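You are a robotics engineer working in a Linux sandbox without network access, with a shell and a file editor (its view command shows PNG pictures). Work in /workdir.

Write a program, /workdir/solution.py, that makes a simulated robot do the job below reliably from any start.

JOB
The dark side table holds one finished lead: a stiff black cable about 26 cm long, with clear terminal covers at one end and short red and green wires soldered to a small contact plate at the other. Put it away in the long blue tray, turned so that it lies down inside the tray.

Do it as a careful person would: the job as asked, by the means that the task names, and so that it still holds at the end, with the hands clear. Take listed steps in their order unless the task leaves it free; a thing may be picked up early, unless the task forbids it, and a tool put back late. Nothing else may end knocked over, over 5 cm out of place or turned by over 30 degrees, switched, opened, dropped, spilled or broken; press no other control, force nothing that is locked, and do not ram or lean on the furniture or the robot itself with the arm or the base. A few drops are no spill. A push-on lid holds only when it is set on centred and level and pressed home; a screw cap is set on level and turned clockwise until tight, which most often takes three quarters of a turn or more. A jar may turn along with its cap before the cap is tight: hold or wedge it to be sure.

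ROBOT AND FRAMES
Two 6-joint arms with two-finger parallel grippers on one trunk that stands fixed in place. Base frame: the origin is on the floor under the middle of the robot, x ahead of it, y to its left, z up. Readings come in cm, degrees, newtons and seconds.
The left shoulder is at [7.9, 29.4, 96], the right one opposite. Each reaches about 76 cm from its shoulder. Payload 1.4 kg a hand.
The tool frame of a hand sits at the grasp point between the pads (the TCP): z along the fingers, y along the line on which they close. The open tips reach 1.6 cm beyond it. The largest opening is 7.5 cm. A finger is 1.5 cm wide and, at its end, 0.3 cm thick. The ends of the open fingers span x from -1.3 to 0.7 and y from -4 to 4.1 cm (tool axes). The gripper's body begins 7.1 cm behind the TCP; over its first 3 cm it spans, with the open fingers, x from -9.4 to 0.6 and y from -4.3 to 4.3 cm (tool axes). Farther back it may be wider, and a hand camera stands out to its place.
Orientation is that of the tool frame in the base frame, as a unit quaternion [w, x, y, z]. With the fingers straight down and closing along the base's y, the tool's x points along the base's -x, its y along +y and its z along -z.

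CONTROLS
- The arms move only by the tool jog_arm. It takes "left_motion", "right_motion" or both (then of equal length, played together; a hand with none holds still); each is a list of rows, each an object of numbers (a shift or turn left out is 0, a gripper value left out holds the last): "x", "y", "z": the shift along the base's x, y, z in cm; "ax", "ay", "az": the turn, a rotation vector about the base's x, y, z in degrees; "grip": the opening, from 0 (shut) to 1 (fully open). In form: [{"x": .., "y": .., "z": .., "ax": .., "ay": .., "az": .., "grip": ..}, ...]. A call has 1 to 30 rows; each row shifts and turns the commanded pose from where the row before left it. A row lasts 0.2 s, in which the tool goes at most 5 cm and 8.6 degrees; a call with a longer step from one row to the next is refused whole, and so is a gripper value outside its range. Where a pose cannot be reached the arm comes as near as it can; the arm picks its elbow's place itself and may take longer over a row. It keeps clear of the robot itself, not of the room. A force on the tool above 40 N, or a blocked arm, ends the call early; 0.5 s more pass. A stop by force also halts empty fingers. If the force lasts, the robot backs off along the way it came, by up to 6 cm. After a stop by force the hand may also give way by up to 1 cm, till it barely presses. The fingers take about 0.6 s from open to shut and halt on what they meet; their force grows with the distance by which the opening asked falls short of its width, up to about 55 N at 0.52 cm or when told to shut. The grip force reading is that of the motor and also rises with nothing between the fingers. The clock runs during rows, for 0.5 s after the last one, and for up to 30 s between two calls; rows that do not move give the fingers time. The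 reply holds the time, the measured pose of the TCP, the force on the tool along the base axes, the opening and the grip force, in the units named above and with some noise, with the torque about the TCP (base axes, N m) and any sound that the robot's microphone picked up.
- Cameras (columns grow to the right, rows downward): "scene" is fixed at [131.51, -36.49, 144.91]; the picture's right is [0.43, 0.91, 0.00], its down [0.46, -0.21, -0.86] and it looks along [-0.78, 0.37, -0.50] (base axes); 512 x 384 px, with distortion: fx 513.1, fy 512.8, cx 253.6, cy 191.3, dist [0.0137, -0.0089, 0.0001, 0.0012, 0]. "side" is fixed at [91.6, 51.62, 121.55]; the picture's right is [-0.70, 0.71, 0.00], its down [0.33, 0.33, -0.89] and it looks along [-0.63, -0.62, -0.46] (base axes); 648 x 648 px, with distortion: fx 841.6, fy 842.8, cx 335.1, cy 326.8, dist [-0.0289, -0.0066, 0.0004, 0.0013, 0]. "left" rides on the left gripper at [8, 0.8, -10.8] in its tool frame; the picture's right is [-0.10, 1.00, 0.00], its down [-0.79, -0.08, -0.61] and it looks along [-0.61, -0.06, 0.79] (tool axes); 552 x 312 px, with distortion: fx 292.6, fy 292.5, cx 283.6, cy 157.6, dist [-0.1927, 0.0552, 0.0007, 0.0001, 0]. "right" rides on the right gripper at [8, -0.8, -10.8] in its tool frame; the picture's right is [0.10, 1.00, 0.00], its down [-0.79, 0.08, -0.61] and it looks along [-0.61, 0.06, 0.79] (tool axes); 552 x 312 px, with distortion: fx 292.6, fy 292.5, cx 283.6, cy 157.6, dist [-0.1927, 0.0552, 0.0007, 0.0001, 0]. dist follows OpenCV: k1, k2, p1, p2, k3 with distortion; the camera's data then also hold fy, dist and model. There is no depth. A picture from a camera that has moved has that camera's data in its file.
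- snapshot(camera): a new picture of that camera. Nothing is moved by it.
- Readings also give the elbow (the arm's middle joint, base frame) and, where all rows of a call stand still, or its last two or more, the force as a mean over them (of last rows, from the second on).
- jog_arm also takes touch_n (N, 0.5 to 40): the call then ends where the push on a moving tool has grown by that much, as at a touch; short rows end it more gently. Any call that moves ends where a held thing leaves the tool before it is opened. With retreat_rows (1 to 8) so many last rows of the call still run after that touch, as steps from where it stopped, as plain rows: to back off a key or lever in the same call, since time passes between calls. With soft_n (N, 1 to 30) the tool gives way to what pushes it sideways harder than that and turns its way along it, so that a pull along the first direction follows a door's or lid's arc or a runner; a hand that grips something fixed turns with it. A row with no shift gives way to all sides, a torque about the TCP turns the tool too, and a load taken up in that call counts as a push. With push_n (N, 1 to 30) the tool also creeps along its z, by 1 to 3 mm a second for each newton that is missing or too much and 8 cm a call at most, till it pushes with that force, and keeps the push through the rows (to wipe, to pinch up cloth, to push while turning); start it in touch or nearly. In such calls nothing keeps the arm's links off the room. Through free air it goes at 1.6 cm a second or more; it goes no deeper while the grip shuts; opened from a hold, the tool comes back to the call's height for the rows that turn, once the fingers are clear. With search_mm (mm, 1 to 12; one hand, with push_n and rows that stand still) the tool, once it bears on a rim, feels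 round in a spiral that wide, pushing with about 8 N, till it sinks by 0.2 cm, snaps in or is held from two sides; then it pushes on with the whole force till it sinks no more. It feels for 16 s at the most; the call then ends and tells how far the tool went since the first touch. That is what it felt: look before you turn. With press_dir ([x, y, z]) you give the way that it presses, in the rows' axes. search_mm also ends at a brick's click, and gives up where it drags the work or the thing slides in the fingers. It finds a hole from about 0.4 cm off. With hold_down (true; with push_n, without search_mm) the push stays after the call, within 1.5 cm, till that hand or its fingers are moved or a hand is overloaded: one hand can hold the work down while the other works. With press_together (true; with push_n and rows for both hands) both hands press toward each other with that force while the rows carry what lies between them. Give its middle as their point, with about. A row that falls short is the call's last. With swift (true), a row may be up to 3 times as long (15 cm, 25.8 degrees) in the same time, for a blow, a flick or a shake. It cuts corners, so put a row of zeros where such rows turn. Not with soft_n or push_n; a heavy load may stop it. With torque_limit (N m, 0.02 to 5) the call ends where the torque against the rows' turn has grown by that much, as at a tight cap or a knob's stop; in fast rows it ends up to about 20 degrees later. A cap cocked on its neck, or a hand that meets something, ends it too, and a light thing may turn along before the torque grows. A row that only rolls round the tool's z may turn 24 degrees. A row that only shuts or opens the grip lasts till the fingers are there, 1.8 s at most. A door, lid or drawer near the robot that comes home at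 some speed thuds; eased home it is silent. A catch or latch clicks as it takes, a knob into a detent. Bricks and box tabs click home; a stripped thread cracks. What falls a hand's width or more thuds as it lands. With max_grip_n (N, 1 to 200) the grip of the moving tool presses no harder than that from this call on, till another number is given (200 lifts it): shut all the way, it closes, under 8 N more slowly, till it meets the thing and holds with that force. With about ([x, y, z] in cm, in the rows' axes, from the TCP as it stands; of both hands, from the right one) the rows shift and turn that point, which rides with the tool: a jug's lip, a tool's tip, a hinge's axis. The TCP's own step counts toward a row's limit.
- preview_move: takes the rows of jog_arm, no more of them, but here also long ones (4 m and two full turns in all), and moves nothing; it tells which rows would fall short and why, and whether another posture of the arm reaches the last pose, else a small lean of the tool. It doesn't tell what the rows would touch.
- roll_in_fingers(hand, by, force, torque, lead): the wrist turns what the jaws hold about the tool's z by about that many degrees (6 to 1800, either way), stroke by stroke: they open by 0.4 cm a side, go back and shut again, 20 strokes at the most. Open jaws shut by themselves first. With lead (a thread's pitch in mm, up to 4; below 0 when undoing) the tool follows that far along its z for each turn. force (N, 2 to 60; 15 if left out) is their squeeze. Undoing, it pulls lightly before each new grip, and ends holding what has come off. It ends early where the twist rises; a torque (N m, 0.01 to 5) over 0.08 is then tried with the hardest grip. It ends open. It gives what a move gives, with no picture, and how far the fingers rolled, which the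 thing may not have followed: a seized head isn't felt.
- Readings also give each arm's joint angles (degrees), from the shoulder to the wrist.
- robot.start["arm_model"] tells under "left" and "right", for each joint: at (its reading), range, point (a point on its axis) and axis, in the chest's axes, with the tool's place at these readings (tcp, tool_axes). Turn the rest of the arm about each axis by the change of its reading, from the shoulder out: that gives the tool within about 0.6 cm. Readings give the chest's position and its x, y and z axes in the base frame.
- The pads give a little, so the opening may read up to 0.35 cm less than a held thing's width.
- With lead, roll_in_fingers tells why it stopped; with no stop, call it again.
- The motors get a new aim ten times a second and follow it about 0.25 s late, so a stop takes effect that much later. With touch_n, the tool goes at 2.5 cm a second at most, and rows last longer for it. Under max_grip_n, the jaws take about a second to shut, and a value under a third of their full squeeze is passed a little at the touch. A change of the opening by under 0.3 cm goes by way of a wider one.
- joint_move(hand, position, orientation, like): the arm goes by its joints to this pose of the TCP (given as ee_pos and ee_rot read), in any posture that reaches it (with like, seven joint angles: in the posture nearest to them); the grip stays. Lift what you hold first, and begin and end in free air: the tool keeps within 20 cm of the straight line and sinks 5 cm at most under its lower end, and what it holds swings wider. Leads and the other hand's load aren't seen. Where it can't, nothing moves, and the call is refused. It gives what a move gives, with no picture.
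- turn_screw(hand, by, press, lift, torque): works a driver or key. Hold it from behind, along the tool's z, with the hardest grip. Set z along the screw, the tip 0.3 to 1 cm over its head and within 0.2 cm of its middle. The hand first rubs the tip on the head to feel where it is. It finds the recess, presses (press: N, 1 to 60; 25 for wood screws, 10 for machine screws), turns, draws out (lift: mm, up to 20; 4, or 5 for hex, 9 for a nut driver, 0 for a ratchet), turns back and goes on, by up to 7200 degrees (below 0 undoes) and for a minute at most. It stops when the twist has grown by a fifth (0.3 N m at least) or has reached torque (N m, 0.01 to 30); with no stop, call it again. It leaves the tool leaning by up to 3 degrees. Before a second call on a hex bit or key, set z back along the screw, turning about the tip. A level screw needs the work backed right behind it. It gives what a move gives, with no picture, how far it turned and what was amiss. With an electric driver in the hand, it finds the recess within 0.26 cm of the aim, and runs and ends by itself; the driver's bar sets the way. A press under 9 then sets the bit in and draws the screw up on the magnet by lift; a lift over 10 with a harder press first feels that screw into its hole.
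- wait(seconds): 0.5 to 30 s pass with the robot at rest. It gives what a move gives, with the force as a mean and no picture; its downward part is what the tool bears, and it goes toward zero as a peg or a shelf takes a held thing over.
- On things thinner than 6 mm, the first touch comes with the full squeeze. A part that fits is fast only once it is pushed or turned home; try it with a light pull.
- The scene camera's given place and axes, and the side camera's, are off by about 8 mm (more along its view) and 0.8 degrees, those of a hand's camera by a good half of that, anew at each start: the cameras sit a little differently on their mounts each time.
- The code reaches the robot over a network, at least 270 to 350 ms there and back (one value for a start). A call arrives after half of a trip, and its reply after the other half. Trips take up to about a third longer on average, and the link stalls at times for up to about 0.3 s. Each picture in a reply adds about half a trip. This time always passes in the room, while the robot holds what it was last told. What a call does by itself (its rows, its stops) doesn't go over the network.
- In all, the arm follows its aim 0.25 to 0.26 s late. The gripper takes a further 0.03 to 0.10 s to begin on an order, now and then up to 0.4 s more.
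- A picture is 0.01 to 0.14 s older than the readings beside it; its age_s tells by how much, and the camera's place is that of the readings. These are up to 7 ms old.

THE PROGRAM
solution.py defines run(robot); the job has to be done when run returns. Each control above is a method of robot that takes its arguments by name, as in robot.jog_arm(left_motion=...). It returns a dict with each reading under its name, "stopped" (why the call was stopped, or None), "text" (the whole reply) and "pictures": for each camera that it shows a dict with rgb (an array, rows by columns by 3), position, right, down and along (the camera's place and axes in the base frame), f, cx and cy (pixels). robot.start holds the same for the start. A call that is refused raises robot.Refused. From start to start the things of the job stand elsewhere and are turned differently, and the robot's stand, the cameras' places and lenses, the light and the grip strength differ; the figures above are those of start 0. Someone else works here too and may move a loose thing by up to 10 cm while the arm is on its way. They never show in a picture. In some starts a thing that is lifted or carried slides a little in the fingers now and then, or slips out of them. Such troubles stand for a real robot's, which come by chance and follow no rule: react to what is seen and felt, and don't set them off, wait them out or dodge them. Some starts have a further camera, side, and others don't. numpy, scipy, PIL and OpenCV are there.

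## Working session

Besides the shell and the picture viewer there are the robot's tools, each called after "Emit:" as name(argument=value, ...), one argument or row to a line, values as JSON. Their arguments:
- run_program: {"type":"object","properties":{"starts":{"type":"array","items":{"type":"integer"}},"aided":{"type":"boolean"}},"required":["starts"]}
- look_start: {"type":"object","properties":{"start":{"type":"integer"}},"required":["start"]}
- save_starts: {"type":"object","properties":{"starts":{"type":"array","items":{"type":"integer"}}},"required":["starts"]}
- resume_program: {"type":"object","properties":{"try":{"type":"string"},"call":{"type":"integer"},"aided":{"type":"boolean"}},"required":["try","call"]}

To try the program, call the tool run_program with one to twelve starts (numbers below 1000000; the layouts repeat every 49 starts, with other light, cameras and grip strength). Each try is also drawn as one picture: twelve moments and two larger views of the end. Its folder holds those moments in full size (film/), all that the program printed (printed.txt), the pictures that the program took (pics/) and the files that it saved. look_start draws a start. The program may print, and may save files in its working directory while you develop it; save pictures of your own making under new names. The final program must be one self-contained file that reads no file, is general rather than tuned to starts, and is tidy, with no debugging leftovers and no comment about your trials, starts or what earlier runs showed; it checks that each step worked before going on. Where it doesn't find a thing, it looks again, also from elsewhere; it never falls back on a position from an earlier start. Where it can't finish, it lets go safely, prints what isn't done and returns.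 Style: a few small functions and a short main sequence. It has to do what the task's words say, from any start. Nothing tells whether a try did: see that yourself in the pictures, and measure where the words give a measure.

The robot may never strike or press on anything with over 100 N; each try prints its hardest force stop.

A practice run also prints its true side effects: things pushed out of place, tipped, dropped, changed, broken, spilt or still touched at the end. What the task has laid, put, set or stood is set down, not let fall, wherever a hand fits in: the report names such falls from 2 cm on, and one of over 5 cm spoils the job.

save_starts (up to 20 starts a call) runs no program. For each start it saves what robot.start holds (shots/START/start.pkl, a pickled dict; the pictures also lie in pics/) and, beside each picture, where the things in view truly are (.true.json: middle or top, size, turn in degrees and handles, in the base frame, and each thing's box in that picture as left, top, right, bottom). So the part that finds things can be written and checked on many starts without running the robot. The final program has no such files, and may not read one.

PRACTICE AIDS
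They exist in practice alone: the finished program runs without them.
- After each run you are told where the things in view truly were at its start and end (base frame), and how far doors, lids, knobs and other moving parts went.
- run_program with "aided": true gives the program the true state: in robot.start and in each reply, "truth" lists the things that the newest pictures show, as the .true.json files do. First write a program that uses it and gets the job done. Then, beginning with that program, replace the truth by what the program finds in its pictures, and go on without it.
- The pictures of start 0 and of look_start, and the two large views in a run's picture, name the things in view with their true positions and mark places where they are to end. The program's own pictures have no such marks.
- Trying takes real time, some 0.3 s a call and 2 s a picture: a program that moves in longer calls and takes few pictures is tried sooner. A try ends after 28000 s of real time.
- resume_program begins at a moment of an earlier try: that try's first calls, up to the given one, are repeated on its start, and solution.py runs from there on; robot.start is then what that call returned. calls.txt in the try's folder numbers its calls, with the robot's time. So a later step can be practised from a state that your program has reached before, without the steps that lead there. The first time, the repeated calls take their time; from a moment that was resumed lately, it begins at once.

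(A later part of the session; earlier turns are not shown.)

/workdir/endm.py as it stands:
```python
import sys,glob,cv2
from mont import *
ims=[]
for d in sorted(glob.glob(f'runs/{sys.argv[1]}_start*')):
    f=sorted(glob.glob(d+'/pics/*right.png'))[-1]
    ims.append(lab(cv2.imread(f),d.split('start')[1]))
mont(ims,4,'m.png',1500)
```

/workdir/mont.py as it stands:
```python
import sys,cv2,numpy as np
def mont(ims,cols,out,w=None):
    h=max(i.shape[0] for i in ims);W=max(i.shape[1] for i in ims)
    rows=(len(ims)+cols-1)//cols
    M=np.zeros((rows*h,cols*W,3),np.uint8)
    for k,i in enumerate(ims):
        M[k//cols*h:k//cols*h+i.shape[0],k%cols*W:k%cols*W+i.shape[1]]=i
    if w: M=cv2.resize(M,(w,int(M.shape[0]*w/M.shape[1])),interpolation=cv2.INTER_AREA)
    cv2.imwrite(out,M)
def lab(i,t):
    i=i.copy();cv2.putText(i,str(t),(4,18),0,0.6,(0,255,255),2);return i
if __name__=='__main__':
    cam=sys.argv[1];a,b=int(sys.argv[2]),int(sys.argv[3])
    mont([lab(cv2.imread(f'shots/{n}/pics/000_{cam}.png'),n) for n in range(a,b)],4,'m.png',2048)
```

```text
truly, parts that move: top left small parts cabinet drawer slides from 0 (shut) to 125 (open) mm: 0 at the start, 0 to 0 on the way, 0 at the end; top second small parts cabinet drawer slides from 0 (shut) to 125 (open) mm: 0 at the start, 0 to 0 on the way, 0 at the end; second left small parts cabinet drawer slides from 0 (shut) to 125 (open) mm: 0 at the start, 0 to 0 on the way, 0 at the end; top third small parts cabinet drawer slides from 0 (shut) to 125 (open) mm: 0 at the start, 0 to 0 on the way, 0 at the end; second second small parts cabinet drawer slides from 0 (shut) to 125 (open) mm: 0 at the start, 0 to 0 on the way, 0 at the end; second third small parts cabinet drawer slides from 0 (shut) to 125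 (open) mm: 0 at the start, 0 to 0 on the way, 0 at the end; top right small parts cabinet drawer slides from 0 (shut) to 125 (open) mm: 0 at the start, 0 to 0 on the way, 0 at the end; third left small parts cabinet drawer slides from 0 (shut) to 125 (open) mm: 0 at the start, 0 to 0 on the way, 0 at the end
The lead lies in the tray.

start 678614: the program ran to its end; ended at 125 s after 43 calls; force stops 0; side effects: none; picture: runs/018_start678614/film.png
truly, at the start (base frame, cm): soldered lead middle [41.2, 8.9, 77.2], turned -130.0 degrees; done tray top [63.2, -9.1, 76.4], turned -119.0 degrees; spare notched contact plate middle [49.1, -37.4, 85.7], turned -135.0 degrees; blue finished-work tray middle [63.2, -9.1, 78.0], turned -119.0 degrees; top left small parts cabinet drawer middle [56.7, -35.9, 87.0], slid to 0.0 (shut 0.0, open 12.5); sponge middle [35.4, -28.3, 63.6]; top second small parts cabinet drawer middle [52.1, -40.5, 87.0], slid to 0.0 (shut 0.0, open 12.5); spare notched contact plate middle [51.9, -40.3, 85.7], turned -110.0 degrees; top third small parts cabinet drawer middle [47.6, -45.1, 87.0], slid to 0.0 (shut 0.0, open 12.5); second left small parts cabinet drawer middle [56.7, -35.9, 79.7], slid to 0.0 (shut 0.0, open 12.5); second second small parts cabinet drawer middle [52.1, -40.5, 79.7], slid to 0.0 (shut 0.0, open 12.5); spare notched contact plate middle [54.7, -43.1, 85.7], turned -85.0 degrees; second third small parts cabinet drawer middle [47.6, -45.1, 79.7], slid to 0.0 (shut 0.0, open 12.5); top right small parts cabinet drawer middle [43.0, -49.6, 87.0], slid to 0.0 (shut 0.0, open 12.5); third left small parts cabinet drawer middle [56.7, -35.9, 72.4], slid to 0.0 (shut 0.0, open 12.5); third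 second small parts cabinet drawer middle [52.1, -40.5, 72.4], slid to 0.0 (shut 0.0, open 12.5)
truly, at the end (base frame, cm): soldered lead middle [62.3, -8.4, 77.6], turned -123.0 degrees; done tray top [63.4, -9.0, 76.4], turned -119.0 degrees; rubber grommet middle [44.1, -42.4, 85.5], turned -135.0 degrees; rubber grommet middle [46.9, -43.5, 85.5], turned -135.0 degrees; top third small parts cabinet drawer middle [47.6, -45.1, 87.0], slid to 0.0 (shut 0.0, open 12.5); top second small parts cabinet drawer middle [52.1, -40.5, 87.0], slid to 0.0 (shut 0.0, open 12.5); top right small parts cabinet drawer middle [43.0, -49.6, 87.0], slid to 0.0 (shut 0.0, open 12.5); top left small parts cabinet drawer middle [56.7, -35.9, 87.0], slid to 0.0 (shut 0.0, open 12.5); second third small parts cabinet drawer middle [47.6, -45.1, 79.7], slid to 0.0 (shut 0.0, open 12.5); second second small parts cabinet drawer middle [52.1, -40.5, 79.7], slid to 0.0 (shut 0.0, open 12.5); second right small parts cabinet drawer middle [43.0, -49.6, 79.7], slid to 0.0 (shut 0.0, open 12.5); sponge middle [35.4, -28.3, 63.6]; second left small parts cabinet drawer middle [56.7, -35.9, 79.7], slid to 0.0 (shut 0.0, open 12.5); third third small parts cabinet drawer middle [47.6, -45.1, 72.4], slid to 0.0 (shut 0.0, open 12.5); third second small parts cabinet drawer middle [52.1, -40.5, 72.4], slid to 0.0 (shut 0.0, open 12.5); third right small parts cabinet drawer middle [43.0, -49.6, 72.4], slid to 0.0 (shut 0.0, open 12.5)
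truly, parts that move: top left small parts cabinet drawer slides from 0 (shut) to 125 (open) mm: 0 at the start, 0 to 0 on the way, 0 at the end; top second small parts cabinet drawer slides from 0 (shut) to 125 (open) mm: 0 at the start, 0 to 0 on the way, 0 at the end; top third small parts cabinet drawer slides from 0 (shut) to 125 (open) mm: 0 at the start, 0 to 0 on the way, 0 at the end; second left small parts cabinet drawer slides from 0 (shut) to 125 (open) mm: 0 at the start, 0 to 0 on the way, 0 at the end; second second small parts cabinet drawer slides from 0 (shut) to 125 (open) mm: 0 at the start, 0 to 0 on the way, 0 at the end; second third small parts cabinet drawer slides from 0 (shut) to 125 (open) mm: 0 at the start, 0 to 0 on the way, 0 at the end; top right small parts cabinet drawer slides from 0 (shut) to 125 (open) mm: 0 at the start, 0 to 0 on the way, 0 at the end; third left small parts cabinet drawer slides from 0 (shut) to 125 (open) mm: 0 at the start, 0 to 0 on the way, 0 at the end
The lead lies in the tray.

start 864391: the program ran to its end; ended at 125 s after 45 calls; force stops 0; side effects: none; picture: runs/018_start864391/film.png
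truly, at the start (base frame, cm): soldered lead middle [51.8, 2.9, 77.2], turned -164.0 degrees; done tray top [60.7, -10.7, 76.4], turned 41.0 degrees; spare notched contact plate middle [45.5, -41.0, 85.7], turned -135.0 degrees; rubber grommet middle [40.5, -45.9, 85.5], turned -135.0 degrees; top left small parts cabinet drawer middle [53.2, -39.5, 87.0], slid to 0.0 (shut 0.0, open 12.5); blue finished-work tray middle [60.7, -10.7, 78.0], turned 41.0 degrees; top second small parts cabinet drawer middle [48.6, -44.0, 87.0], slid to 0.0 (shut 0.0, open 12.5); spare notched contact plate middle [48.4, -43.8, 85.7], turned -110.0 degrees; rubber grommet middle [43.4, -47.1, 85.5], turned -135.0 degrees; top third small parts cabinet drawer middle [44.1, -48.6, 87.0], slid to 0.0 (shut 0.0, open 12.5); second left small parts cabinet drawer middle [53.2, -39.5, 79.7], slid to 0.0 (shut 0.0, open 12.5); sponge middle [31.8, -31.8, 63.6]; second second small parts cabinet drawer middle [48.6, -44.0, 79.7], slid to 0.0 (shut 0.0, open 12.5); spare notched contact plate middle [51.2, -46.6, 85.7], turned -85.0 degrees; second third small parts cabinet drawer middle [44.1, -48.6, 79.7], slid to 0.0 (shut 0.0, open 12.5); top right small parts cabinet drawer middle [39.5, -53.2, 87.0], slid to 0.0 (shut 0.0, open 12.5)
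truly, at the end (base frame, cm): soldered lead middle [60.3, -9.9, 77.6], turned -147.0 degrees; done tray top [60.8, -10.6, 76.4], turned 41.0 degrees; spare notched contact plate middle [45.5, -41.0, 85.7], turned -135.0 degrees; rubber grommet middle [40.5, -45.9, 85.5], turned -135.0 degrees; rubber grommet middle [43.4, -47.1, 85.5], turned -135.0 degrees; top second small parts cabinet drawer middle [48.6, -44.0, 87.0], slid to 0.0 (shut 0.0, open 12.5); spare notched contact plate middle [48.4, -43.8, 85.7], turned -110.0 degrees; top third small parts cabinet drawer middle [44.1, -48.6, 87.0], slid to 0.0 (shut 0.0, open 12.5); top left small parts cabinet drawer middle [53.2, -39.5, 87.0], slid to 0.0 (shut 0.0, open 12.5); top right small parts cabinet drawer middle [39.5, -53.2, 87.0], slid to 0.0 (shut 0.0, open 12.5); second second small parts cabinet drawer middle [48.6, -44.0, 79.7], slid to 0.0 (shut 0.0, open 12.5); second third small parts cabinet drawer middle [44.1, -48.6, 79.7], slid to 0.0 (shut 0.0, open 12.5); second left small parts cabinet drawer middle [53.2, -39.5, 79.7], slid to 0.0 (shut 0.0, open 12.5); second right small parts cabinet drawer middle [39.5, -53.2, 79.7], slid to 0.0 (shut 0.0, open 12.5); sponge middle [31.8, -31.8, 63.6]; third second small parts cabinet drawer middle [48.6, -44.0, 72.4], slid to 0.0 (shut 0.0, open 12.5)
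truly, parts that move: top left small parts cabinet drawer slides from 0 (shut) to 125 (open) mm: 0 at the start, 0 to 0 on the way, 0 at the end; top second small parts cabinet drawer slides from 0 (shut) to 125 (open) mm: 0 at the start, 0 to 0 on the way, 0 at the end; top third small parts cabinet drawer slides from 0 (shut) to 125 (open) mm: 0 at the start, 0 to 0 on the way, 0 at the end; second left small parts cabinet drawer slides from 0 (shut) to 125 (open) mm: 0 at the start, 0 to 0 on the way, 0 at the end; second second small parts cabinet drawer slides from 0 (shut) to 125 (open) mm: 0 at the start, 0 to 0 on the way, 0 at the end; second third small parts cabinet drawer slides from 0 (shut) to 125 (open) mm: 0 at the start, 0 to 0 on the way, 0 at the end; top right small parts cabinet drawer slides from 0 (shut) to 125 (open) mm: 0 at the start, 0 to 0 on the way, 0 at the end; second right small parts cabinet drawer slides from 0 (shut) to 125 (open) mm: 0 at the start, 0 to 0 on the way, 0 at the end
The lead lies in the tray.

start 197781: the program ran to its end; ended at 129 s after 44 calls; force stops 0; side effects: none; picture: runs/018_start197781/film.png
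truly, at the start (base frame, cm): soldered lead middle [41.1, -0.1, 77.2], turned 39.0 degrees; done tray top [58.2, -16.1, 76.4], turned 50.0 degrees; spare notched contact plate middle [42.0, -44.5, 85.7], turned -135.0 degrees; top left small parts cabinet drawer middle [49.6, -43.0, 87.0], slid to 0.0 (shut 0.0, open 12.5); rubber grommet middle [37.0, -49.5, 85.5], turned -135.0 degrees; top second small parts cabinet drawer middle [45.1, -47.6, 87.0], slid to 0.0 (shut 0.0, open 12.5); spare notched contact plate middle [44.8, -47.3, 85.7], turned -110.0 degrees; rubber grommet middle [39.8, -50.6, 85.5], turned -135.0 degrees; top third small parts cabinet drawer middle [40.5, -52.1, 87.0], slid to 0.0 (shut 0.0, open 12.5); second left small parts cabinet drawer middle [49.6, -43.0, 79.7], slid to 0.0 (shut 0.0, open 12.5); second second small parts cabinet drawer middle [45.1, -47.6, 79.7], slid to 0.0 (shut 0.0, open 12.5); blue finished-work tray middle [58.2, -16.1, 78.0], turned 50.0 degrees; top right small parts cabinet drawer middle [35.9, -56.7, 87.0], slid to 0.0 (shut 0.0, open 12.5); second third small parts cabinet drawer middle [40.5, -52.1, 79.7], slid to 0.0 (shut 0.0, open 12.5); third left small parts cabinet drawer middle [49.6, -43.0, 72.4], slid to 0.0 (shut 0.0, open 12.5); sponge middle [28.3, -35.4, 63.6]
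truly, at the end (base frame, cm): soldered lead middle [58.9, -17.0, 77.6], turned 42.0 degrees; done tray top [58.3, -16.0, 76.4], turned 50.0 degrees; spare notched contact plate middle [42.0, -44.5, 85.7], turned -135.0 degrees; rubber grommet middle [37.0, -49.5, 85.5], turned -135.0 degrees; top left small parts cabinet drawer middle [49.6, -43.0, 87.0], slid to 0.0 (shut 0.0, open 12.5); top second small parts cabinet drawer middle [45.1, -47.6, 87.0], slid to 0.0 (shut 0.0, open 12.5); spare notched contact plate middle [44.8, -47.3, 85.7], turned -110.0 degrees; rubber grommet middle [39.8, -50.6, 85.5], turned -135.0 degrees; top third small parts cabinet drawer middle [40.5, -52.1, 87.0], slid to 0.0 (shut 0.0, open 12.5); top right small parts cabinet drawer middle [35.9, -56.7, 87.0], slid to 0.0 (shut 0.0, open 12.5); second left small parts cabinet drawer middle [49.6, -43.0, 79.7], slid to 0.0 (shut 0.0, open 12.5); second second small parts cabinet drawer middle [45.1, -47.6, 79.7], slid to 0.0 (shut 0.0, open 12.5); second third small parts cabinet drawer middle [40.5, -52.1, 79.7], slid to 0.0 (shut 0.0, open 12.5); sponge middle [28.3, -35.4, 63.6]; second right small parts cabinet drawer middle [35.9, -56.7, 79.7], slid to 0.0 (shut 0.0, open 12.5); blue finished-work tray middle [58.3, -16.0, 78.0], turned 50.0 degrees
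truly, parts that move: top left small parts cabinet drawer slides from 0 (shut) to 125 (open) mm: 0 at the start, 0 to 0 on the way, 0 at the end; top second small parts cabinet drawer slides from 0 (shut) to 125 (open) mm: 0 at the start, 0 to 0 on the way, 0 at the end; top third small parts cabinet drawer slides from 0 (shut) to 125 (open) mm: 0 at the start, 0 to 0 on the way, 0 at the end; second left small parts cabinet drawer slides from 0 (shut) to 125 (open) mm: 0 at the start, 0 to 0 on the way, 0 at the end; second second small parts cabinet drawer slides from 0 (shut) to 125 (open) mm: 0 at the start, 0 to 0 on the way, 0 at the end; top right small parts cabinet drawer slides from 0 (shut) to 125 (open) mm: 0 at the start, 0 to 0 on the way, 0 at the end; second third small parts cabinet drawer slides from 0 (shut) to 125 (open) mm: 0 at the start, 0 to 0 on the way, 0 at the end; third left small parts cabinet drawer slides from 0 (shut) to 125 (open) mm: 0 at the start, 0 to 0 on the way, 0 at the end
The lead lies in the tray.

start 706948: the program ran to its end; ended at 126 s after 46 calls; force stops 0; side effects: none; picture: runs/018_start706948/film.png
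truly, at the start (base frame, cm): soldered lead middle [53.7, 1.3, 77.2], turned 39.0 degrees; done tray top [58.1, -12.1, 76.4], turned -114.0 degrees; spare notched contact plate middle [45.5, -41.0, 85.7], turned -135.0 degrees; blue finished-work tray middle [58.1, -12.1, 78.0], turned -114.0 degrees; top left small parts cabinet drawer middle [53.2, -39.5, 87.0], slid to 0.0 (shut 0.0, open 12.5); top second small parts cabinet drawer middle [48.6, -44.0, 87.0], slid to 0.0 (shut 0.0, open 12.5); spare notched contact plate middle [48.3, -43.8, 85.7], turned -110.0 degrees; sponge middle [31.8, -31.8, 63.6]; second left small parts cabinet drawer middle [53.2, -39.5, 79.7], slid to 0.0 (shut 0.0, open 12.5); top third small parts cabinet drawer middle [44.0, -48.6, 87.0], slid to 0.0 (shut 0.0, open 12.5); second second small parts cabinet drawer middle [48.6, -44.0, 79.7], slid to 0.0 (shut 0.0, open 12.5); spare notched contact plate middle [51.2, -46.6, 85.7], turned -85.0 degrees; second third small parts cabinet drawer middle [44.0, -48.6, 79.7], slid to 0.0 (shut 0.0, open 12.5); third left small parts cabinet drawer middle [53.2, -39.5, 72.4], slid to 0.0 (shut 0.0, open 12.5); third second small parts cabinet drawer middle [48.6, -44.0, 72.4], slid to 0.0 (shut 0.0, open 12.5); third third small parts cabinet drawer middle [44.0, -48.6, 72.4], slid to 0.0 (shut 0.0, open 12.5)
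truly, at the end (base frame, cm): soldered lead middle [59.1, -13.2, 77.6], turned 58.0 degrees; done tray top [58.0, -12.1, 76.4], turned -114.0 degrees; rubber grommet middle [40.5, -45.9, 85.5], turned -135.0 degrees; rubber grommet middle [43.4, -47.1, 85.5], turned -135.0 degrees; top second small parts cabinet drawer middle [48.6, -44.0, 87.0], slid to 0.0 (shut 0.0, open 12.5); top third small parts cabinet drawer middle [44.0, -48.6, 87.0], slid to 0.0 (shut 0.0, open 12.5); top left small parts cabinet drawer middle [53.2, -39.5, 87.0], slid to 0.0 (shut 0.0, open 12.5); top right small parts cabinet drawer middle [39.5, -53.2, 87.0], slid to 0.0 (shut 0.0, open 12.5); second second small parts cabinet drawer middle [48.6, -44.0, 79.7], slid to 0.0 (shut 0.0, open 12.5); second third small parts cabinet drawer middle [44.0, -48.6, 79.7], slid to 0.0 (shut 0.0, open 12.5); second left small parts cabinet drawer middle [53.2, -39.5, 79.7], slid to 0.0 (shut 0.0, open 12.5); second right small parts cabinet drawer middle [39.5, -53.2, 79.7], slid to 0.0 (shut 0.0, open 12.5); sponge middle [31.8, -31.8, 63.6]; blue finished-work tray middle [58.0, -12.1, 78.0], turned -114.0 degrees; third second small parts cabinet drawer middle [48.6, -44.0, 72.4], slid to 0.0 (shut 0.0, open 12.5); third third small parts cabinet drawer middle [44.0, -48.6, 72.4], slid to 0.0 (shut 0.0, open 12.5)
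truly, parts that move: top left small parts cabinet drawer slides from 0 (shut) to 125 (open) mm: 0 at the start, 0 to 0 on the way, 0 at the end; top second small parts cabinet drawer slides from 0 (shut) to 125 (open) mm: 0 at the start, 0 to 0 on the way, 0 at the end; second left small parts cabinet drawer slides from 0 (shut) to 125 (open) mm: 0 at the start, 0 to 0 on the way, 0 at the end; top third small parts cabinet drawer slides from 0 (shut) to 125 (open) mm: 0 at the start, 0 to 0 on the way, 0 at the end; second second small parts cabinet drawer slides from 0 (shut) to 125 (open) mm: 0 at the start, 0 to 0 on the way, 0 at the end; second third small parts cabinet drawer slides from 0 (shut) to 125 (open) mm: 0 at the start, 0 to 0 on the way, 0 at the end; third left small parts cabinet drawer slides from 0 (shut) to 125 (open) mm: 0 at the start, 0 to 0 on the way, 0 at the end; third second small parts cabinet drawer slides from 0 (shut) to 125 (open) mm: 0 at the start, 0 to 0 on the way, 0 at the end
The lead lies in the tray.

start 363070: the program ran to its end; ended at 117 s after 43 calls; force stops 0; side effects: none; picture: runs/018_start363070/film.png
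truly, at the start (base frame, cm): soldered lead middle [39.0, 2.6, 77.2], turned 67.0 degrees; done tray top [49.3, -12.0, 76.4], turned -145.0 degrees; spare notched contact plate middle [38.4, -41.0, 85.7], turned -135.0 degrees; top left small parts cabinet drawer middle [46.1, -39.5, 87.0], slid to 0.0 (shut 0.0, open 12.5); blue finished-work tray middle [49.3, -12.0, 78.0], turned -145.0 degrees; top second small parts cabinet drawer middle [41.5, -44.0, 87.0], slid to 0.0 (shut 0.0, open 12.5); spare notched contact plate middle [41.3, -43.8, 85.7], turned -110.0 degrees; second left small parts cabinet drawer middle [46.1, -39.5, 79.7], slid to 0.0 (shut 0.0, open 12.5); second second small parts cabinet drawer middle [41.5, -44.0, 79.7], slid to 0.0 (shut 0.0, open 12.5); top third small parts cabinet drawer middle [37.0, -48.6, 87.0], slid to 0.0 (shut 0.0, open 12.5); second third small parts cabinet drawer middle [37.0, -48.6, 79.7], slid to 0.0 (shut 0.0, open 12.5); third left small parts cabinet drawer middle [46.1, -39.5, 72.4], slid to 0.0 (shut 0.0, open 12.5); top right small parts cabinet drawer middle [32.4, -53.2, 87.0], slid to 0.0 (shut 0.0, open 12.5); third second small parts cabinet drawer middle [41.5, -44.0, 72.4], slid to 0.0 (shut 0.0, open 12.5); sponge middle [24.7, -31.8, 63.6]; second right small parts cabinet drawer middle [32.4, -53.2, 79.7], slid to 0.0 (shut 0.0, open 12.5)
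truly, at the end (base frame, cm): soldered lead middle [49.4, -12.8, 77.6], turned 29.0 degrees; done tray top [49.3, -12.0, 76.4], turned -145.0 degrees; spare notched contact plate middle [38.4, -41.0, 85.7], turned -135.0 degrees; rubber grommet middle [33.5, -45.9, 85.5], turned -135.0 degrees; top left small parts cabinet drawer middle [46.1, -39.5, 87.0], slid to 0.0 (shut 0.0, open 12.5); top second small parts cabinet drawer middle [41.5, -44.0, 87.0], slid to 0.0 (shut 0.0, open 12.5); spare notched contact plate middle [41.3, -43.8, 85.7], turned -110.0 degrees; rubber grommet middle [36.3, -47.1, 85.5], turned -135.0 degrees; top third small parts cabinet drawer middle [37.0, -48.6, 87.0], slid to 0.0 (shut 0.0, open 12.5); second left small parts cabinet drawer middle [46.1, -39.5, 79.7], slid to 0.0 (shut 0.0, open 12.5); second second small parts cabinet drawer middle [41.5, -44.0, 79.7], slid to 0.0 (shut 0.0, open 12.5); top right small parts cabinet drawer middle [32.4, -53.2, 87.0], slid to 0.0 (shut 0.0, open 12.5); second third small parts cabinet drawer middle [37.0, -48.6, 79.7], slid to 0.0 (shut 0.0, open 12.5); blue finished-work tray middle [49.3, -12.0, 78.0], turned -145.0 degrees; second right small parts cabinet drawer middle [32.4, -53.2, 79.7], slid to 0.0 (shut 0.0, open 12.5); third left small parts cabinet drawer middle [46.1, -39.5, 72.4], slid to 0.0 (shut 0.0, open 12.5)
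truly, parts that move: top left small parts cabinet drawer slides from 0 (shut) to 125 (open) mm: 0 at the start, 0 to 0 on the way, 0 at the end; top second small parts cabinet drawer slides from 0 (shut) to 125 (open) mm: 0 at the start, 0 to 0 on the way, 0 at the end; second left small parts cabinet drawer slides from 0 (shut) to 125 (open) mm: 0 at the start, 0 to 0 on the way, 0 at the end; second second small parts cabinet drawer slides from 0 (shut) to 125 (open) mm: 0 at the start, 0 to 0 on the way, 0 at the end; top third small parts cabinet drawer slides from 0 (shut) to 125 (open) mm: 0 at the start, 0 to 0 on the way, 0 at the end; second third small parts cabinet drawer slides from 0 (shut) to 125 (open) mm: 0 at the start, 0 to 0 on the way, 0 at the end; third left small parts cabinet drawer slides from 0 (shut) to 125 (open) mm: 0 at the start, 0 to 0 on the way, 0 at the end; top right small parts cabinet drawer slides from 0 (shut) to 125 (open) mm: 0 at the start, 0 to 0 on the way, 0 at the end
The lead lies in the tray.

start 479974: the program ran to its end; ended at 123 s after 43 calls; force stops 0; side effects: none; picture: runs/018_start479974/film.png
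truly, at the start (base frame, cm): soldered lead middle [45.4, 5.2, 77.2], turned 48.0 degrees; done tray top [62.5, -10.9, 76.4], turned 61.0 degrees; spare notched contact plate middle [49.1, -37.4, 85.7], turned -135.0 degrees; rubber grommet middle [44.1, -42.4, 85.5], turned -135.0 degrees; top left small parts cabinet drawer middle [56.7, -35.9, 87.0], slid to 0.0 (shut 0.0, open 12.5); top second small parts cabinet drawer middle [52.1, -40.5, 87.0], slid to 0.0 (shut 0.0, open 12.5); spare notched contact plate middle [51.9, -40.2, 85.7], turned -110.0 degrees; rubber grommet middle [46.9, -43.5, 85.5], turned -135.0 degrees; sponge middle [35.4, -28.3, 63.6]; top third small parts cabinet drawer middle [47.6, -45.1, 87.0], slid to 0.0 (shut 0.0, open 12.5); blue finished-work tray middle [62.5, -10.9, 78.0], turned 61.0 degrees; second left small parts cabinet drawer middle [56.7, -35.9, 79.7], slid to 0.0 (shut 0.0, open 12.5); second second small parts cabinet drawer middle [52.1, -40.5, 79.7], slid to 0.0 (shut 0.0, open 12.5); rubber grommet middle [48.0, -46.4, 85.5], turned -135.0 degrees; top right small parts cabinet drawer middle [43.0, -49.6, 87.0], slid to 0.0 (shut 0.0, open 12.5); second third small parts cabinet drawer middle [47.6, -45.1, 79.7], slid to 0.0 (shut 0.0, open 12.5)
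truly, at the end (base frame, cm): soldered lead middle [63.6, -11.6, 77.6], turned 53.0 degrees; done tray top [62.6, -10.9, 76.4], turned 61.0 degrees; top third small parts cabinet drawer middle [47.6, -45.1, 87.0], slid to 0.0 (shut 0.0, open 12.5); top right small parts cabinet drawer middle [43.0, -49.6, 87.0], slid to 0.0 (shut 0.0, open 12.5); top second small parts cabinet drawer middle [52.1, -40.5, 87.0], slid to 0.0 (shut 0.0, open 12.5); top left small parts cabinet drawer middle [56.7, -35.9, 87.0], slid to 0.0 (shut 0.0, open 12.5); second third small parts cabinet drawer middle [47.6, -45.1, 79.7], slid to 0.0 (shut 0.0, open 12.5); second right small parts cabinet drawer middle [43.0, -49.6, 79.7], slid to 0.0 (shut 0.0, open 12.5); second second small parts cabinet drawer middle [52.1, -40.5, 79.7], slid to 0.0 (shut 0.0, open 12.5); second left small parts cabinet drawer middle [56.7, -35.9, 79.7], slid to 0.0 (shut 0.0, open 12.5); sponge middle [35.4, -28.3, 63.6]; third third small parts cabinet drawer middle [47.6, -45.1, 72.4], slid to 0.0 (shut 0.0, open 12.5); third right small parts cabinet drawer middle [43.0, -49.6, 72.4], slid to 0.0 (shut 0.0, open 12.5); third second small parts cabinet drawer middle [52.1, -40.5, 72.4], slid to 0.0 (shut 0.0, open 12.5); third left small parts cabinet drawer middle [56.7, -35.9, 72.4], slid to 0.0 (shut 0.0, open 12.5)
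truly, parts that move: top left small parts cabinet drawer slides from 0 (shut) to 125 (open) mm: 0 at the start, 0 to 0 on the way, 0 at the end; top second small parts cabinet drawer slides from 0 (shut) to 125 (open) mm: 0 at the start, 0 to 0 on the way, 0 at the end; top third small parts cabinet drawer slides from 0 (shut) to 125 (open) mm: 0 at the start, 0 to 0 on the way, 0 at the end; second left small parts cabinet drawer slides from 0 (shut) to 125 (open) mm: 0 at the start, 0 to 0 on the way, 0 at the end; second second small parts cabinet drawer slides from 0 (shut) to 125 (open) mm: 0 at the start, 0 to 0 on the way, 0 at the end; top right small parts cabinet drawer slides from 0 (shut) to 125 (open) mm: 0 at the start, 0 to 0 on the way, 0 at the end; second third small parts cabinet drawer slides from 0 (shut) to 125 (open) mm: 0 at the start, 0 to 0 on the way, 0 at the end; second right small parts cabinet drawer slides from 0 (shut) to 125 (open) mm: 0 at the start, 0 to 0 on the way, 0 at the end
The lead lies in the tray.
```

```bash
cd /workdir && md5sum solution.py && wc -l solution.py && python3 endm.py 018 && ls
```

```text
e343acd63ab5ea7d226ebe369dfbd1e1  solution.py
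705 solution.py
a1.py
a2.py
build.py
cmd.py
data.py
draw.py
endm.py
final_starts.txt
inj_blind.py
inj_move.py
inj_slip.py
kin.py
logs.py
m.png
m1.png
m2.png
m3.png
mont.py
nt.sh
o0.pkl
o1.txt
o2.txt
o30.pkl
p.out
pics
prof.py
reach.py
runs
shots
showlog.py
solution.py
src
src_v1
src_v2
src_v3
src_v4
src_v5
start0
t1.py
t10.py
t11.py
t12.py
t13.py
t14.py
t1s.py
t2.py
t3.py
t4.py
t5.py
t5_0.pkl
t5_0.txt
t5_0_old.txt
t5_1.pkl
t5_1.txt
t5_1_old.txt
t6.py
t6_0.txt
t6_1.txt
t7.py
t8.py
t9.py
tab.py
vis.py
vis0.py
z.py
```

```bash
cd /workdir && sed -n 1,360p solution.py
```

```text
"""Lay the finished lead down inside the long blue tray.

The shapes of the tray and the lead are fitted to the pictures. One hand pinches the cable, turns it along the tray
and sets it down on the tray's floor; a last look confirms that it lies there.

Lengths are in cm, angles in degrees. A thing's pose is [x, y, z, yaw, pitch, roll];
a hand's pose is [x, y, z, heading, lean, side], taken at the pinch between its fingertips.
"""
from itertools import product

import cv2
import numpy as np
from scipy.spatial.transform import Rotation

RNG = np.random.default_rng(0)

# The tray: its rim's outline, anticlockwise, with the outline's direction at each point.
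TRAY_HALF, TRAY_HEIGHT, TRAY_FLOOR = np.array([17.1, 5.62]), 4.0, 0.4
RIM = np.array([(s * x, s * y, TRAY_HEIGHT) for s in (1, -1) for x, y in
                [*product(np.linspace(-15.3, 15.3, 20), [-TRAY_HALF[1]]),
                 *product([TRAY_HALF[0]], np.linspace(-3.8, 3.8, 10))]])
RIM_WAY = np.repeat([[1, 0, 0], [0, 1, 0], [-1, 0, 0], [0, -1, 0]], [20, 10, 20, 10], 0)

# The lead: its centre line about its middle, from the terminal covers to the contact plate.
LEAD_LINE = np.array([[-12.7, -1.45, 0.7], [-10.2, -1.0, 0.8], [-9, -0.93, 0.5], [-7, -0.56, 0.38],
                      [-5, -0.25, 0.22], [-3, -0.04, 0.1], [-1, 0.04, 0.02], [1, -0.05, 0],
                      [3, -0.23, 0.03], [5, -0.45, 0.15], [7.5, -0.67, 0.45], [8.2, -0.7, 0.7],
                      [11, -0.92, 1.2], [12.7, -1.0, 1.1]])
LEAD_ROLLS = (0, -120)
CABLE_RADIUS = 0.3
CABLE_X = np.linspace(-9.3, 7.4, 22)
WIRE_X = np.array([-10.6, -10.0, 8.1, 8.7, 9.4, 10.1, 10.7])
END_X = np.array([11.4, 12.0])

# The robot: places on the hand are in tool axes.
HANDS = ("right", "left")
ARM_BASE = {"left": np.array([6.0, 30, 96]), "right": np.array([6.0, -30, 96])}
PARKED = {"left": np.array([28.0, 42, 100, 0, 0, 0]), "right": np.array([26.0, -24, 100, 0, 0, 0])}
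UPPER_ARM, FOREARM, WRIST_LINK = 26.4, 25.22, 7.4
WRIST = np.array([-4.4, 0, -16.63])
PINCH = np.array([0.2, 0, 1.3])
FINGER = np.array([[0.7, 0, 1.6], [0.7, 0.3, 1.6], [-1.3, 0, 1.6], [-9.4, 0, -7.1], [0.6, 2.6, -6.2], [0.6, 2.6, -9]])
FINGER_EDGES = np.array([[0, 0, -1], [-1.2, 0, -1]])
PALM = np.array([[0.6, y, z] for y in (-4.3, 4.3) for z in (-6.8, -9.5)])
FULL_OPENING = 7.5

# The table top's middle, and how high above it the hands work.
TABLE = np.array([55.0, -5, 76, 0, 0, 0])
HANG_HEIGHT, CARRY_HEIGHT, CLEAR_HEIGHT, LOOK_HEIGHT = 3.2, 6.0, 12.0, 21.0
UP, TURN, FLAT = np.array([[0, 0, 1.0, 0, 0, 0], [0, 0, 0, 1, 0, 0], [1, 1, 0, 1, 0, 0]])
ATTEMPTS = 8


class Setback(Exception):
    """A step did not work, and the job has to be taken up again from a fresh look."""


def expect(condition, trouble):
    if not condition:
        raise Setback(trouble)


# ------------------------------------------------------------------ geometry

def wrap(angle, span=360):
    return (angle + span / 2) % span - span / 2


def rotations(order, angles):
    matrices = Rotation.from_euler(order, angles.reshape(-1, 3), degrees=True).as_matrix()
    return matrices.reshape(angles.shape + (3,))


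def placed(points, pose):
    """A thing's points in the base frame, for one pose or many."""
    return points @ rotations("ZYX", pose[..., 3:]).swapaxes(-1, -2) + pose[..., None, :3]


def seen_from(pose, points):
    return (points - pose[:3]) @ rotations("ZYX", pose[3:])


def lead_points(x):
    return np.stack([np.interp(x, LEAD_LINE[:, 0], column) for column in LEAD_LINE.T], -1)


def tool_axes(pose):
    return rotations("ZXY", pose[..., [3, 5, 4]] * [1, 1, -1] + [0, 0, 180])


def beyond_rim(tray, points):
    """How far points lie outside the tray's rim, seen from above; below 0 within it."""
    over = np.abs(seen_from(tray, points)[..., :2]) - TRAY_HALF
    return np.linalg.norm(over.clip(0), axis=-1) + over.max(-1).clip(max=0)


def resting(leads, tray):
    """These poses at the height and pitch at which the table, the tray's floor or its rim bears the lead."""
    x, slopes = np.linspace(-12.5, 12.5, 26), np.linspace(-0.4, 0.4, 21)
    out = beyond_rim(tray, placed(lead_points(x), leads * [1, 1, 1, 1, 0, 1]))
    ground = np.interp(out, [-1.0, -0.7, 0.2, 0.5], [TRAY_FLOOR, TRAY_HEIGHT, TRAY_HEIGHT, 0])
    heights = np.array([(ground - slope * x).max(1) for slope in slopes])
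    return np.c_[leads[:, :2], tray[2] + CABLE_RADIUS + heights.min(0), leads[:, 3],
                 -np.degrees(slopes[heights.argmin(0)]), leads[:, 5]]


def lies_in_tray(lead, tray):
    points = placed(LEAD_LINE, lead)
    return beyond_rim(tray, points).max() < 0 and points[:, 2].max() < tray[2] + TRAY_HEIGHT - 0.6


# ------------------------------------------------------------------ pictures

def project(pic, points):
    """Pixel columns, rows and pixels per cm of points in the base frame."""
    axes = np.array([pic["right"], pic["down"], pic["along"]], np.float32)
    x, y, depth = np.moveaxis((points - pic["position"]).astype(np.float32) @ axes.T, -1, 0)
    depth = np.maximum(depth, 0.1)
    x, y = x / depth, y / depth
    k1, k2, p1, p2, k3 = map(float, pic.get("dist", np.zeros(5)))
    r = np.minimum(x * x + y * y, 2.5)
    bend = 1 + r * (k1 + r * (k2 + r * k3))
    u = pic["cx"] + pic["f"] * (x * bend + 2 * p1 * x * y + p2 * (r + 2 * x * x))
    v = pic["cy"] + pic.get("fy", pic["f"]) * (y * bend + 2 * p2 * x * y + p1 * (r + 2 * y * y))
    return u, v, pic["f"] / depth


def rays(pic, pixels):
    lens = np.array([[pic["f"], 0, pic["cx"]], [0, pic.get("fy", pic["f"]), pic["cy"]], [0, 0, 1]])
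    flat = cv2.undistortPoints(pixels[:, None].astype(float), lens, pic.get("dist"))[:, 0]
    return flat @ [pic["right"], pic["down"]] + pic["along"]


def anchored(pic, seen, tray):
    """The camera's place and axes, corrected so that the tray seen in the picture stands at this pose."""
    turn = rotations("ZYX", tray[3:]) @ rotations("ZYX", seen[3:]).T
    axes = {key: turn @ pic[key] for key in ("right", "down", "along")}
    return {**axes, "position": tray[:3] + turn @ (pic["position"] - seen[:3])}


def finger_mask(pic, pose, opening):
    """The pixels on and next to the fingers in their own camera's picture."""
    mask = np.zeros(pic["rgb"].shape[:2], np.uint8)
    finger = FINGER + [0, opening / 2, 0]
    for part in (finger, finger * [1, -1, 1], PALM):
        u, v, _ = project(pic, pose[:3] + (part - PINCH) @ tool_axes(pose).T)
        cv2.fillConvexPoly(mask, cv2.convexHull(np.c_[u, v].astype(np.int32)), 1)
    return cv2.dilate(mask, np.ones((17, 17))) > 0


def colours(pic):
    return cv2.split(cv2.GaussianBlur(pic["rgb"].astype(np.float32), (0, 0), 0.65))


def across(pic, layer, poses, points, ways, offsets):
    """A layer's values at offsets (cm, px) across a line on a thing; NaN outside the picture."""
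    both = project(pic, placed(np.r_[points, points + 0.3 * ways], poses))
    (u, u2), (v, v2), (scale, _) = (np.split(c, 2, -1) for c in both)
    length = np.hypot(u2 - u, v2 - v) + 1e-6
    du, dv = (v - v2) / length, (u2 - u) / length
    return [cv2.remap(layer, u + (cm * scale + px) * du, v + (cm * scale + px) * dv, cv2.INTER_LINEAR,
                      borderValue=np.nan) for cm, px in offsets]


def evolve(score, poses, jitter, rounds=25, keep=40, brood=300):
    """Improve a set of poses by differential evolution. Gives the best ones, best first."""
    values = score(poses)
    for n in range(rounds):
        best = np.argsort(-values)[:keep]
        a, b, c = poses[RNG.choice(best, (3, brood))]
        young = a + 0.6 * (b - c) + RNG.normal(size=a.shape) * jitter * 0.87 ** n
        poses, values = np.r_[poses[best], young], np.r_[values[best], score(young)]
    return poses[np.argsort(-values)[:keep]]


def tray_layer(pic):
    """How much each pixel has of the tray's blue; NaN on the fingers."""
    red, _, blue = colours(pic)
    layer = np.minimum(blue, 3 * (blue - red)).clip(0)
    layer /= max(np.percentile(layer, 99.5), 100)
    layer[pic.get("fingers", False)] = np.nan
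    return layer


def rim_evidence(pic, layer, poses, slack):
    inner, outer = across(pic, layer, poses, RIM, RIM_WAY, [(-slack, -1.2), (slack, 1.2)])
    return np.nan_to_num((inner - outer).clip(0, 0.6) - 0.3 * (outer > 0.7) - 0.3 * (inner < 0.2))


def fit_tray(pics, guess, doubt, least_share):
    """The tray's pose, sought about a guess, or None if less than that share of its rim shows."""
    layers = [tray_layer(pic) for pic in pics]

    def edges(poses, slack=0.0):
        return np.array([rim_evidence(pic, layer, poses, slack) for pic, layer in zip(pics, layers)])

    def score(slack):
        return lambda poses: edges(poses, slack).mean((0, 2)) - 0.003 * (((poses - guess) / doubt) ** 2).sum(1)

    poses = guess + RNG.normal(size=(20000, 6)) * doubt * RNG.choice([0.3, 1], (20000, 1))
    jitter = np.minimum(np.divide(doubt, 2), [0.6, 0.6, 0.5, 2, 1.5, 1.5])
    poses = evolve(score(0.4), poses, jitter, rounds=8, keep=100, brood=800)
    pose = evolve(score(0.0), np.r_[poses, [guess]], jitter, rounds=30)[0]
    share = (edges(pose[None]) > 0.15).any(0).mean()
    return pose if share > least_share else None


def lead_layers(pic):
    """How black each pixel is, not counting the tray's dark blue, and how much it has of the wires' red or green."""
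    r, g, b = colours(pic)
    grey = (r + g + b) / 3
    colour = np.maximum(r - 2 * g + np.minimum(g, b), np.minimum(g - r, 2.5 * (g - b))).clip(0)
    dark = -np.log(grey + 10) - 2 * (b - r - 8).clip(0) / (grey + 10)
    return dark, colour / (cv2.GaussianBlur(grey, (0, 0), 4) + 30)


def ridge(pic, layer, poses, x, half_width=CABLE_RADIUS):
    """How far a layer stands out from both sides at places x along the lead."""
    points = lead_points(x)
    offsets = [(-half_width - 0.3, -1.5), (half_width + 0.3, 1.5)] + [(k * half_width, 0) for k in (-0.6, 0, 0.6)]
    left, right, *middle = across(pic, layer, poses, points, lead_points(x + 1) - points, offsets)
    return np.nan_to_num(np.max(middle, 0) - np.maximum(left, right))


def lead_evidence(pic, layers, poses):
    """How much shows at these poses of the black cable, of the coloured wires, and of covers and plate."""
    dark, colour = layers
    cable = np.tanh(ridge(pic, dark, poses, CABLE_X) / 0.35).clip(-0.2).mean(1)
    tint = np.tanh(ridge(pic, colour, poses, np.r_[CABLE_X[[0, -2, -1]], WIRE_X]) / 0.25).clip(0)
    ends = np.c_[ridge(pic, -dark, poses, -END_X, 1.1), ridge(pic, dark, poses, END_X, 1.3)]
    return cable, tint[:, 3:].mean(1) - 0.3 * tint[:, :3].mean(1), np.tanh(ends / 0.5).mean(1)


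def lead_seeds(pic, tray, roll):
    """Resting poses that have one of their wire ends on a coloured spot of the picture."""
    spots = cv2.morphologyEx(lead_layers(pic)[1], cv2.MORPH_TOPHAT, np.ones((15, 15)))
    spots = cv2.GaussianBlur(spots, (0, 0), 1)
    v, u = np.nonzero(spots == cv2.dilate(spots, np.ones((9, 9))))
    way = rays(pic, np.c_[u, v][np.argsort(-spots[v, u])])
    low, high = (pic["position"] + way * (tray[2] + z - pic["position"][2]) / np.minimum(way[:, 2:], -1e-3)
                 for z in (1.2, TRAY_HEIGHT + 1.2))
    ends = np.r_[low[np.linalg.norm((low - TABLE[:3])[:, :2], axis=1) < 45][:20], high[beyond_rim(tray, high) < 9][:6]]
    turns = np.array([[0, 0, 0, yaw, 0, roll] for yaw in np.arange(0, 360, 2.5)])
    offsets = placed(lead_points([-10.2, 9.4]), turns).swapaxes(0, 1)
    seeds = [np.c_[end - offset, turns[:, 3:]] for offset in offsets for end in ends]
    return resting(np.reshape(seeds, (-1, 6)), tray)


def fit_lead(pics, groups, oddness):
    """The best pose that grows from these groups of seeds, and how much shows there of cable and wires."""
    layers = [lead_layers(pic) for pic in pics]

    def evidence(poses):
        return np.array([lead_evidence(pic, both, poses) for pic, both in zip(pics, layers)]).T

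    def score(poses):
        each = [1, 1, 0.3] @ evidence(poses)
        return (each.max(1) + each.mean(1)) / 2 - 0.02 * oddness(poses)

    poses = np.array([evolve(score, seeds, [0.5, 0.5, 0.2, 2, 0.7, 8])[0] for seeds in groups])
    pose = poses[np.argmax(score(poses))]
    return pose, *evidence(pose[None])[0, :2].max(1)


def find_lead(pics, tray):
    """The lead's pose, wherever it has come to rest, or None."""
    def rests(poses):
        both = np.array([poses * [1, 1, 0, 1, 0, 1] + (tray[2] + CABLE_RADIUS) * UP, resting(poses, tray)])
        return both, (((poses - both) / [1, 1, 0.8, 1, 2, 1]) ** 2).sum(2) + [[0], [2]]

    def oddness(poses):
        return rests(poses)[1].min(0) + (((poses[:, 5:] - LEAD_ROLLS) / 25) ** 2).min(1)

    groups = [lead_seeds(pic, tray, roll) for pic in pics for roll in LEAD_ROLLS]
    groups = [seeds for seeds in groups if len(seeds)]
    if not groups:
        return None
    pose, cable, wires = fit_lead(pics, groups, oddness)
    both, gaps = rests(pose[None])
    pose = both[gaps.argmin(), 0]
    return pose if cable > 0.5 and wires > (0.15 if lies_in_tray(pose, tray) else 0.4) else None


def follow_lead(pics, guess, doubt):
    """The lead's pose near a guess, and how much shows of cable and wires. The doubt is in the guess's axes."""
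    def oddness(poses):
        shifts = seen_from(guess * FLAT, poses[:, :3])[:, :2]
        return ((np.c_[shifts, (poses - guess)[:, 2:]] / doubt) ** 2).sum(1)

    steps = RNG.normal(size=(15000, 6)) * doubt
    steps[:, :3] = placed(steps[:, :3], guess * TURN)
    return fit_lead(pics, [guess + steps], oddness)


# ------------------------------------------------------------------ planning

# A grip is (place along the lead, which of its ends the hand faces, lean toward that end).
GRIPS = np.array(list(product(np.arange(-7, 7.0), (1, -1), (-10, -5, 0, 5, 10, 15, 20, 24, 28, 32))))
GRIP_COST = ((GRIPS[:, 0] / 3) ** 2 + (np.abs(GRIPS[:, 0] + 0.5) - 4.5).clip(0) ** 2
             + (GRIPS[:, 2] / 15) ** 2 + (np.abs(GRIPS[:, 2] - 10) - 14).clip(0) ** 2 / 16)
SIDES = np.array([0, -5, 5, -10, 10, -15, 15, -20, 20])
EASY_SIDE_TO_PICK, EASY_SIDE_TO_PUT = 7, 12
STOPOVER_COST = 6.0


def unwound(hand, heading):
    """The heading as the wrist reaches it without passing its stop."""
    ahead = -ARM_BASE[hand][1]
    return ahead + wrap(heading - ahead)


def homeward(hand, pose):
    way = ARM_BASE[hand][:2] - pose[:2]
    return way / np.linalg.norm(way)


def reach_left(hand, poses):
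    """How many cm of stretch the arm has to spare at these poses; below 0 also near a wrist joint's stop."""
    axes = tool_axes(poses)
    x, y, z = np.moveaxis(poses[..., :3] - ARM_BASE[hand] + axes @ (WRIST - PINCH), -1, 0)
    swing = np.arctan2(y, x)[..., None]
    outward = np.cos(swing) * axes[..., 0, :] + np.sin(swing) * axes[..., 1, :]
    sideways = np.cos(swing) * axes[..., 1, :] - np.sin(swing) * axes[..., 0, :]
    pitch = np.arctan2(outward[..., 2], -axes[..., 2, 2])
    out, up = np.hypot(x, y) - 2 - WRIST_LINK * np.sin(pitch), z + WRIST_LINK * np.cos(pitch)
    span = np.hypot(out, up)
    fold = np.arccos(((span ** 2 + FOREARM ** 2 - UPPER_ARM ** 2) / (2 * span * FOREARM)).clip(-1, 1))
    bend = 76.2 + np.degrees(np.arctan2(up, out) - fold - pitch)
    roll = np.degrees(np.arctan2(sideways[..., 0], sideways[..., 1]))
    return np.min([UPPER_ARM + FOREARM - span, (88 - np.abs(bend)) / 4, (118 - np.abs(roll)) / 8], 0)


def room_at(tray, poses):
    """How far from the tray's wall the fingers' middle passes its rim, with their tips on the ground."""
    edges = FINGER_EDGES @ tool_axes(poses).swapaxes(-1, -2)
    tips = beyond_rim(tray, poses[..., None, :3]) + 0.3
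    shafts = beyond_rim(tray, poses[..., None, :3] + edges / edges[..., 2:] * TRAY_HEIGHT) + 0.3
    return np.minimum(shafts * np.sign(tips), np.abs(tips) + 1).min(-1)


def pinches(hand, leads, grips):
    """The hand's pose, with no lean to the side, for each of these lead poses and each grip."""
    leads, (x, facing, lean) = np.atleast_2d(leads), np.atleast_2d(grips).T
    way = placed(lead_points(x + facing) - lead_points(x - facing), leads) - leads[:, None, :3]
    heading = unwound(hand, np.degrees(np.arctan2(way[..., 1], way[..., 0])))
    return np.dstack([placed(lead_points(x), leads), heading, lean + 0 * heading, 0 * heading])


def holds(hand, leads, grips, tray, easy_side):
    """The pinches, leant to the side as far as the arm needs it, and their costs."""
    upright = pinches(hand, leads, grips)
    poses = upright[..., None, :] + np.outer(SIDES, [0, 0, 0, 0, 0, 1])
    spare = np.minimum(reach_left(hand, poses), reach_left(hand, poses + CARRY_HEIGHT * UP))
    cost = (SIDES / easy_side) ** 2 + (2 - spare).clip(0) ** 2 + np.where(spare < 0.4, np.inf, 0)
    cost += 3 * (4.2 - room_at(tray, poses)).clip(0) ** 2 + ((poses[..., 2] - tray[2] - 1).clip(0) / 1.5) ** 2
    upright[..., 5] = SIDES[cost.argmin(-1)]
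    return upright, cost.min(-1)


def tray_goals(lead, tray):
```

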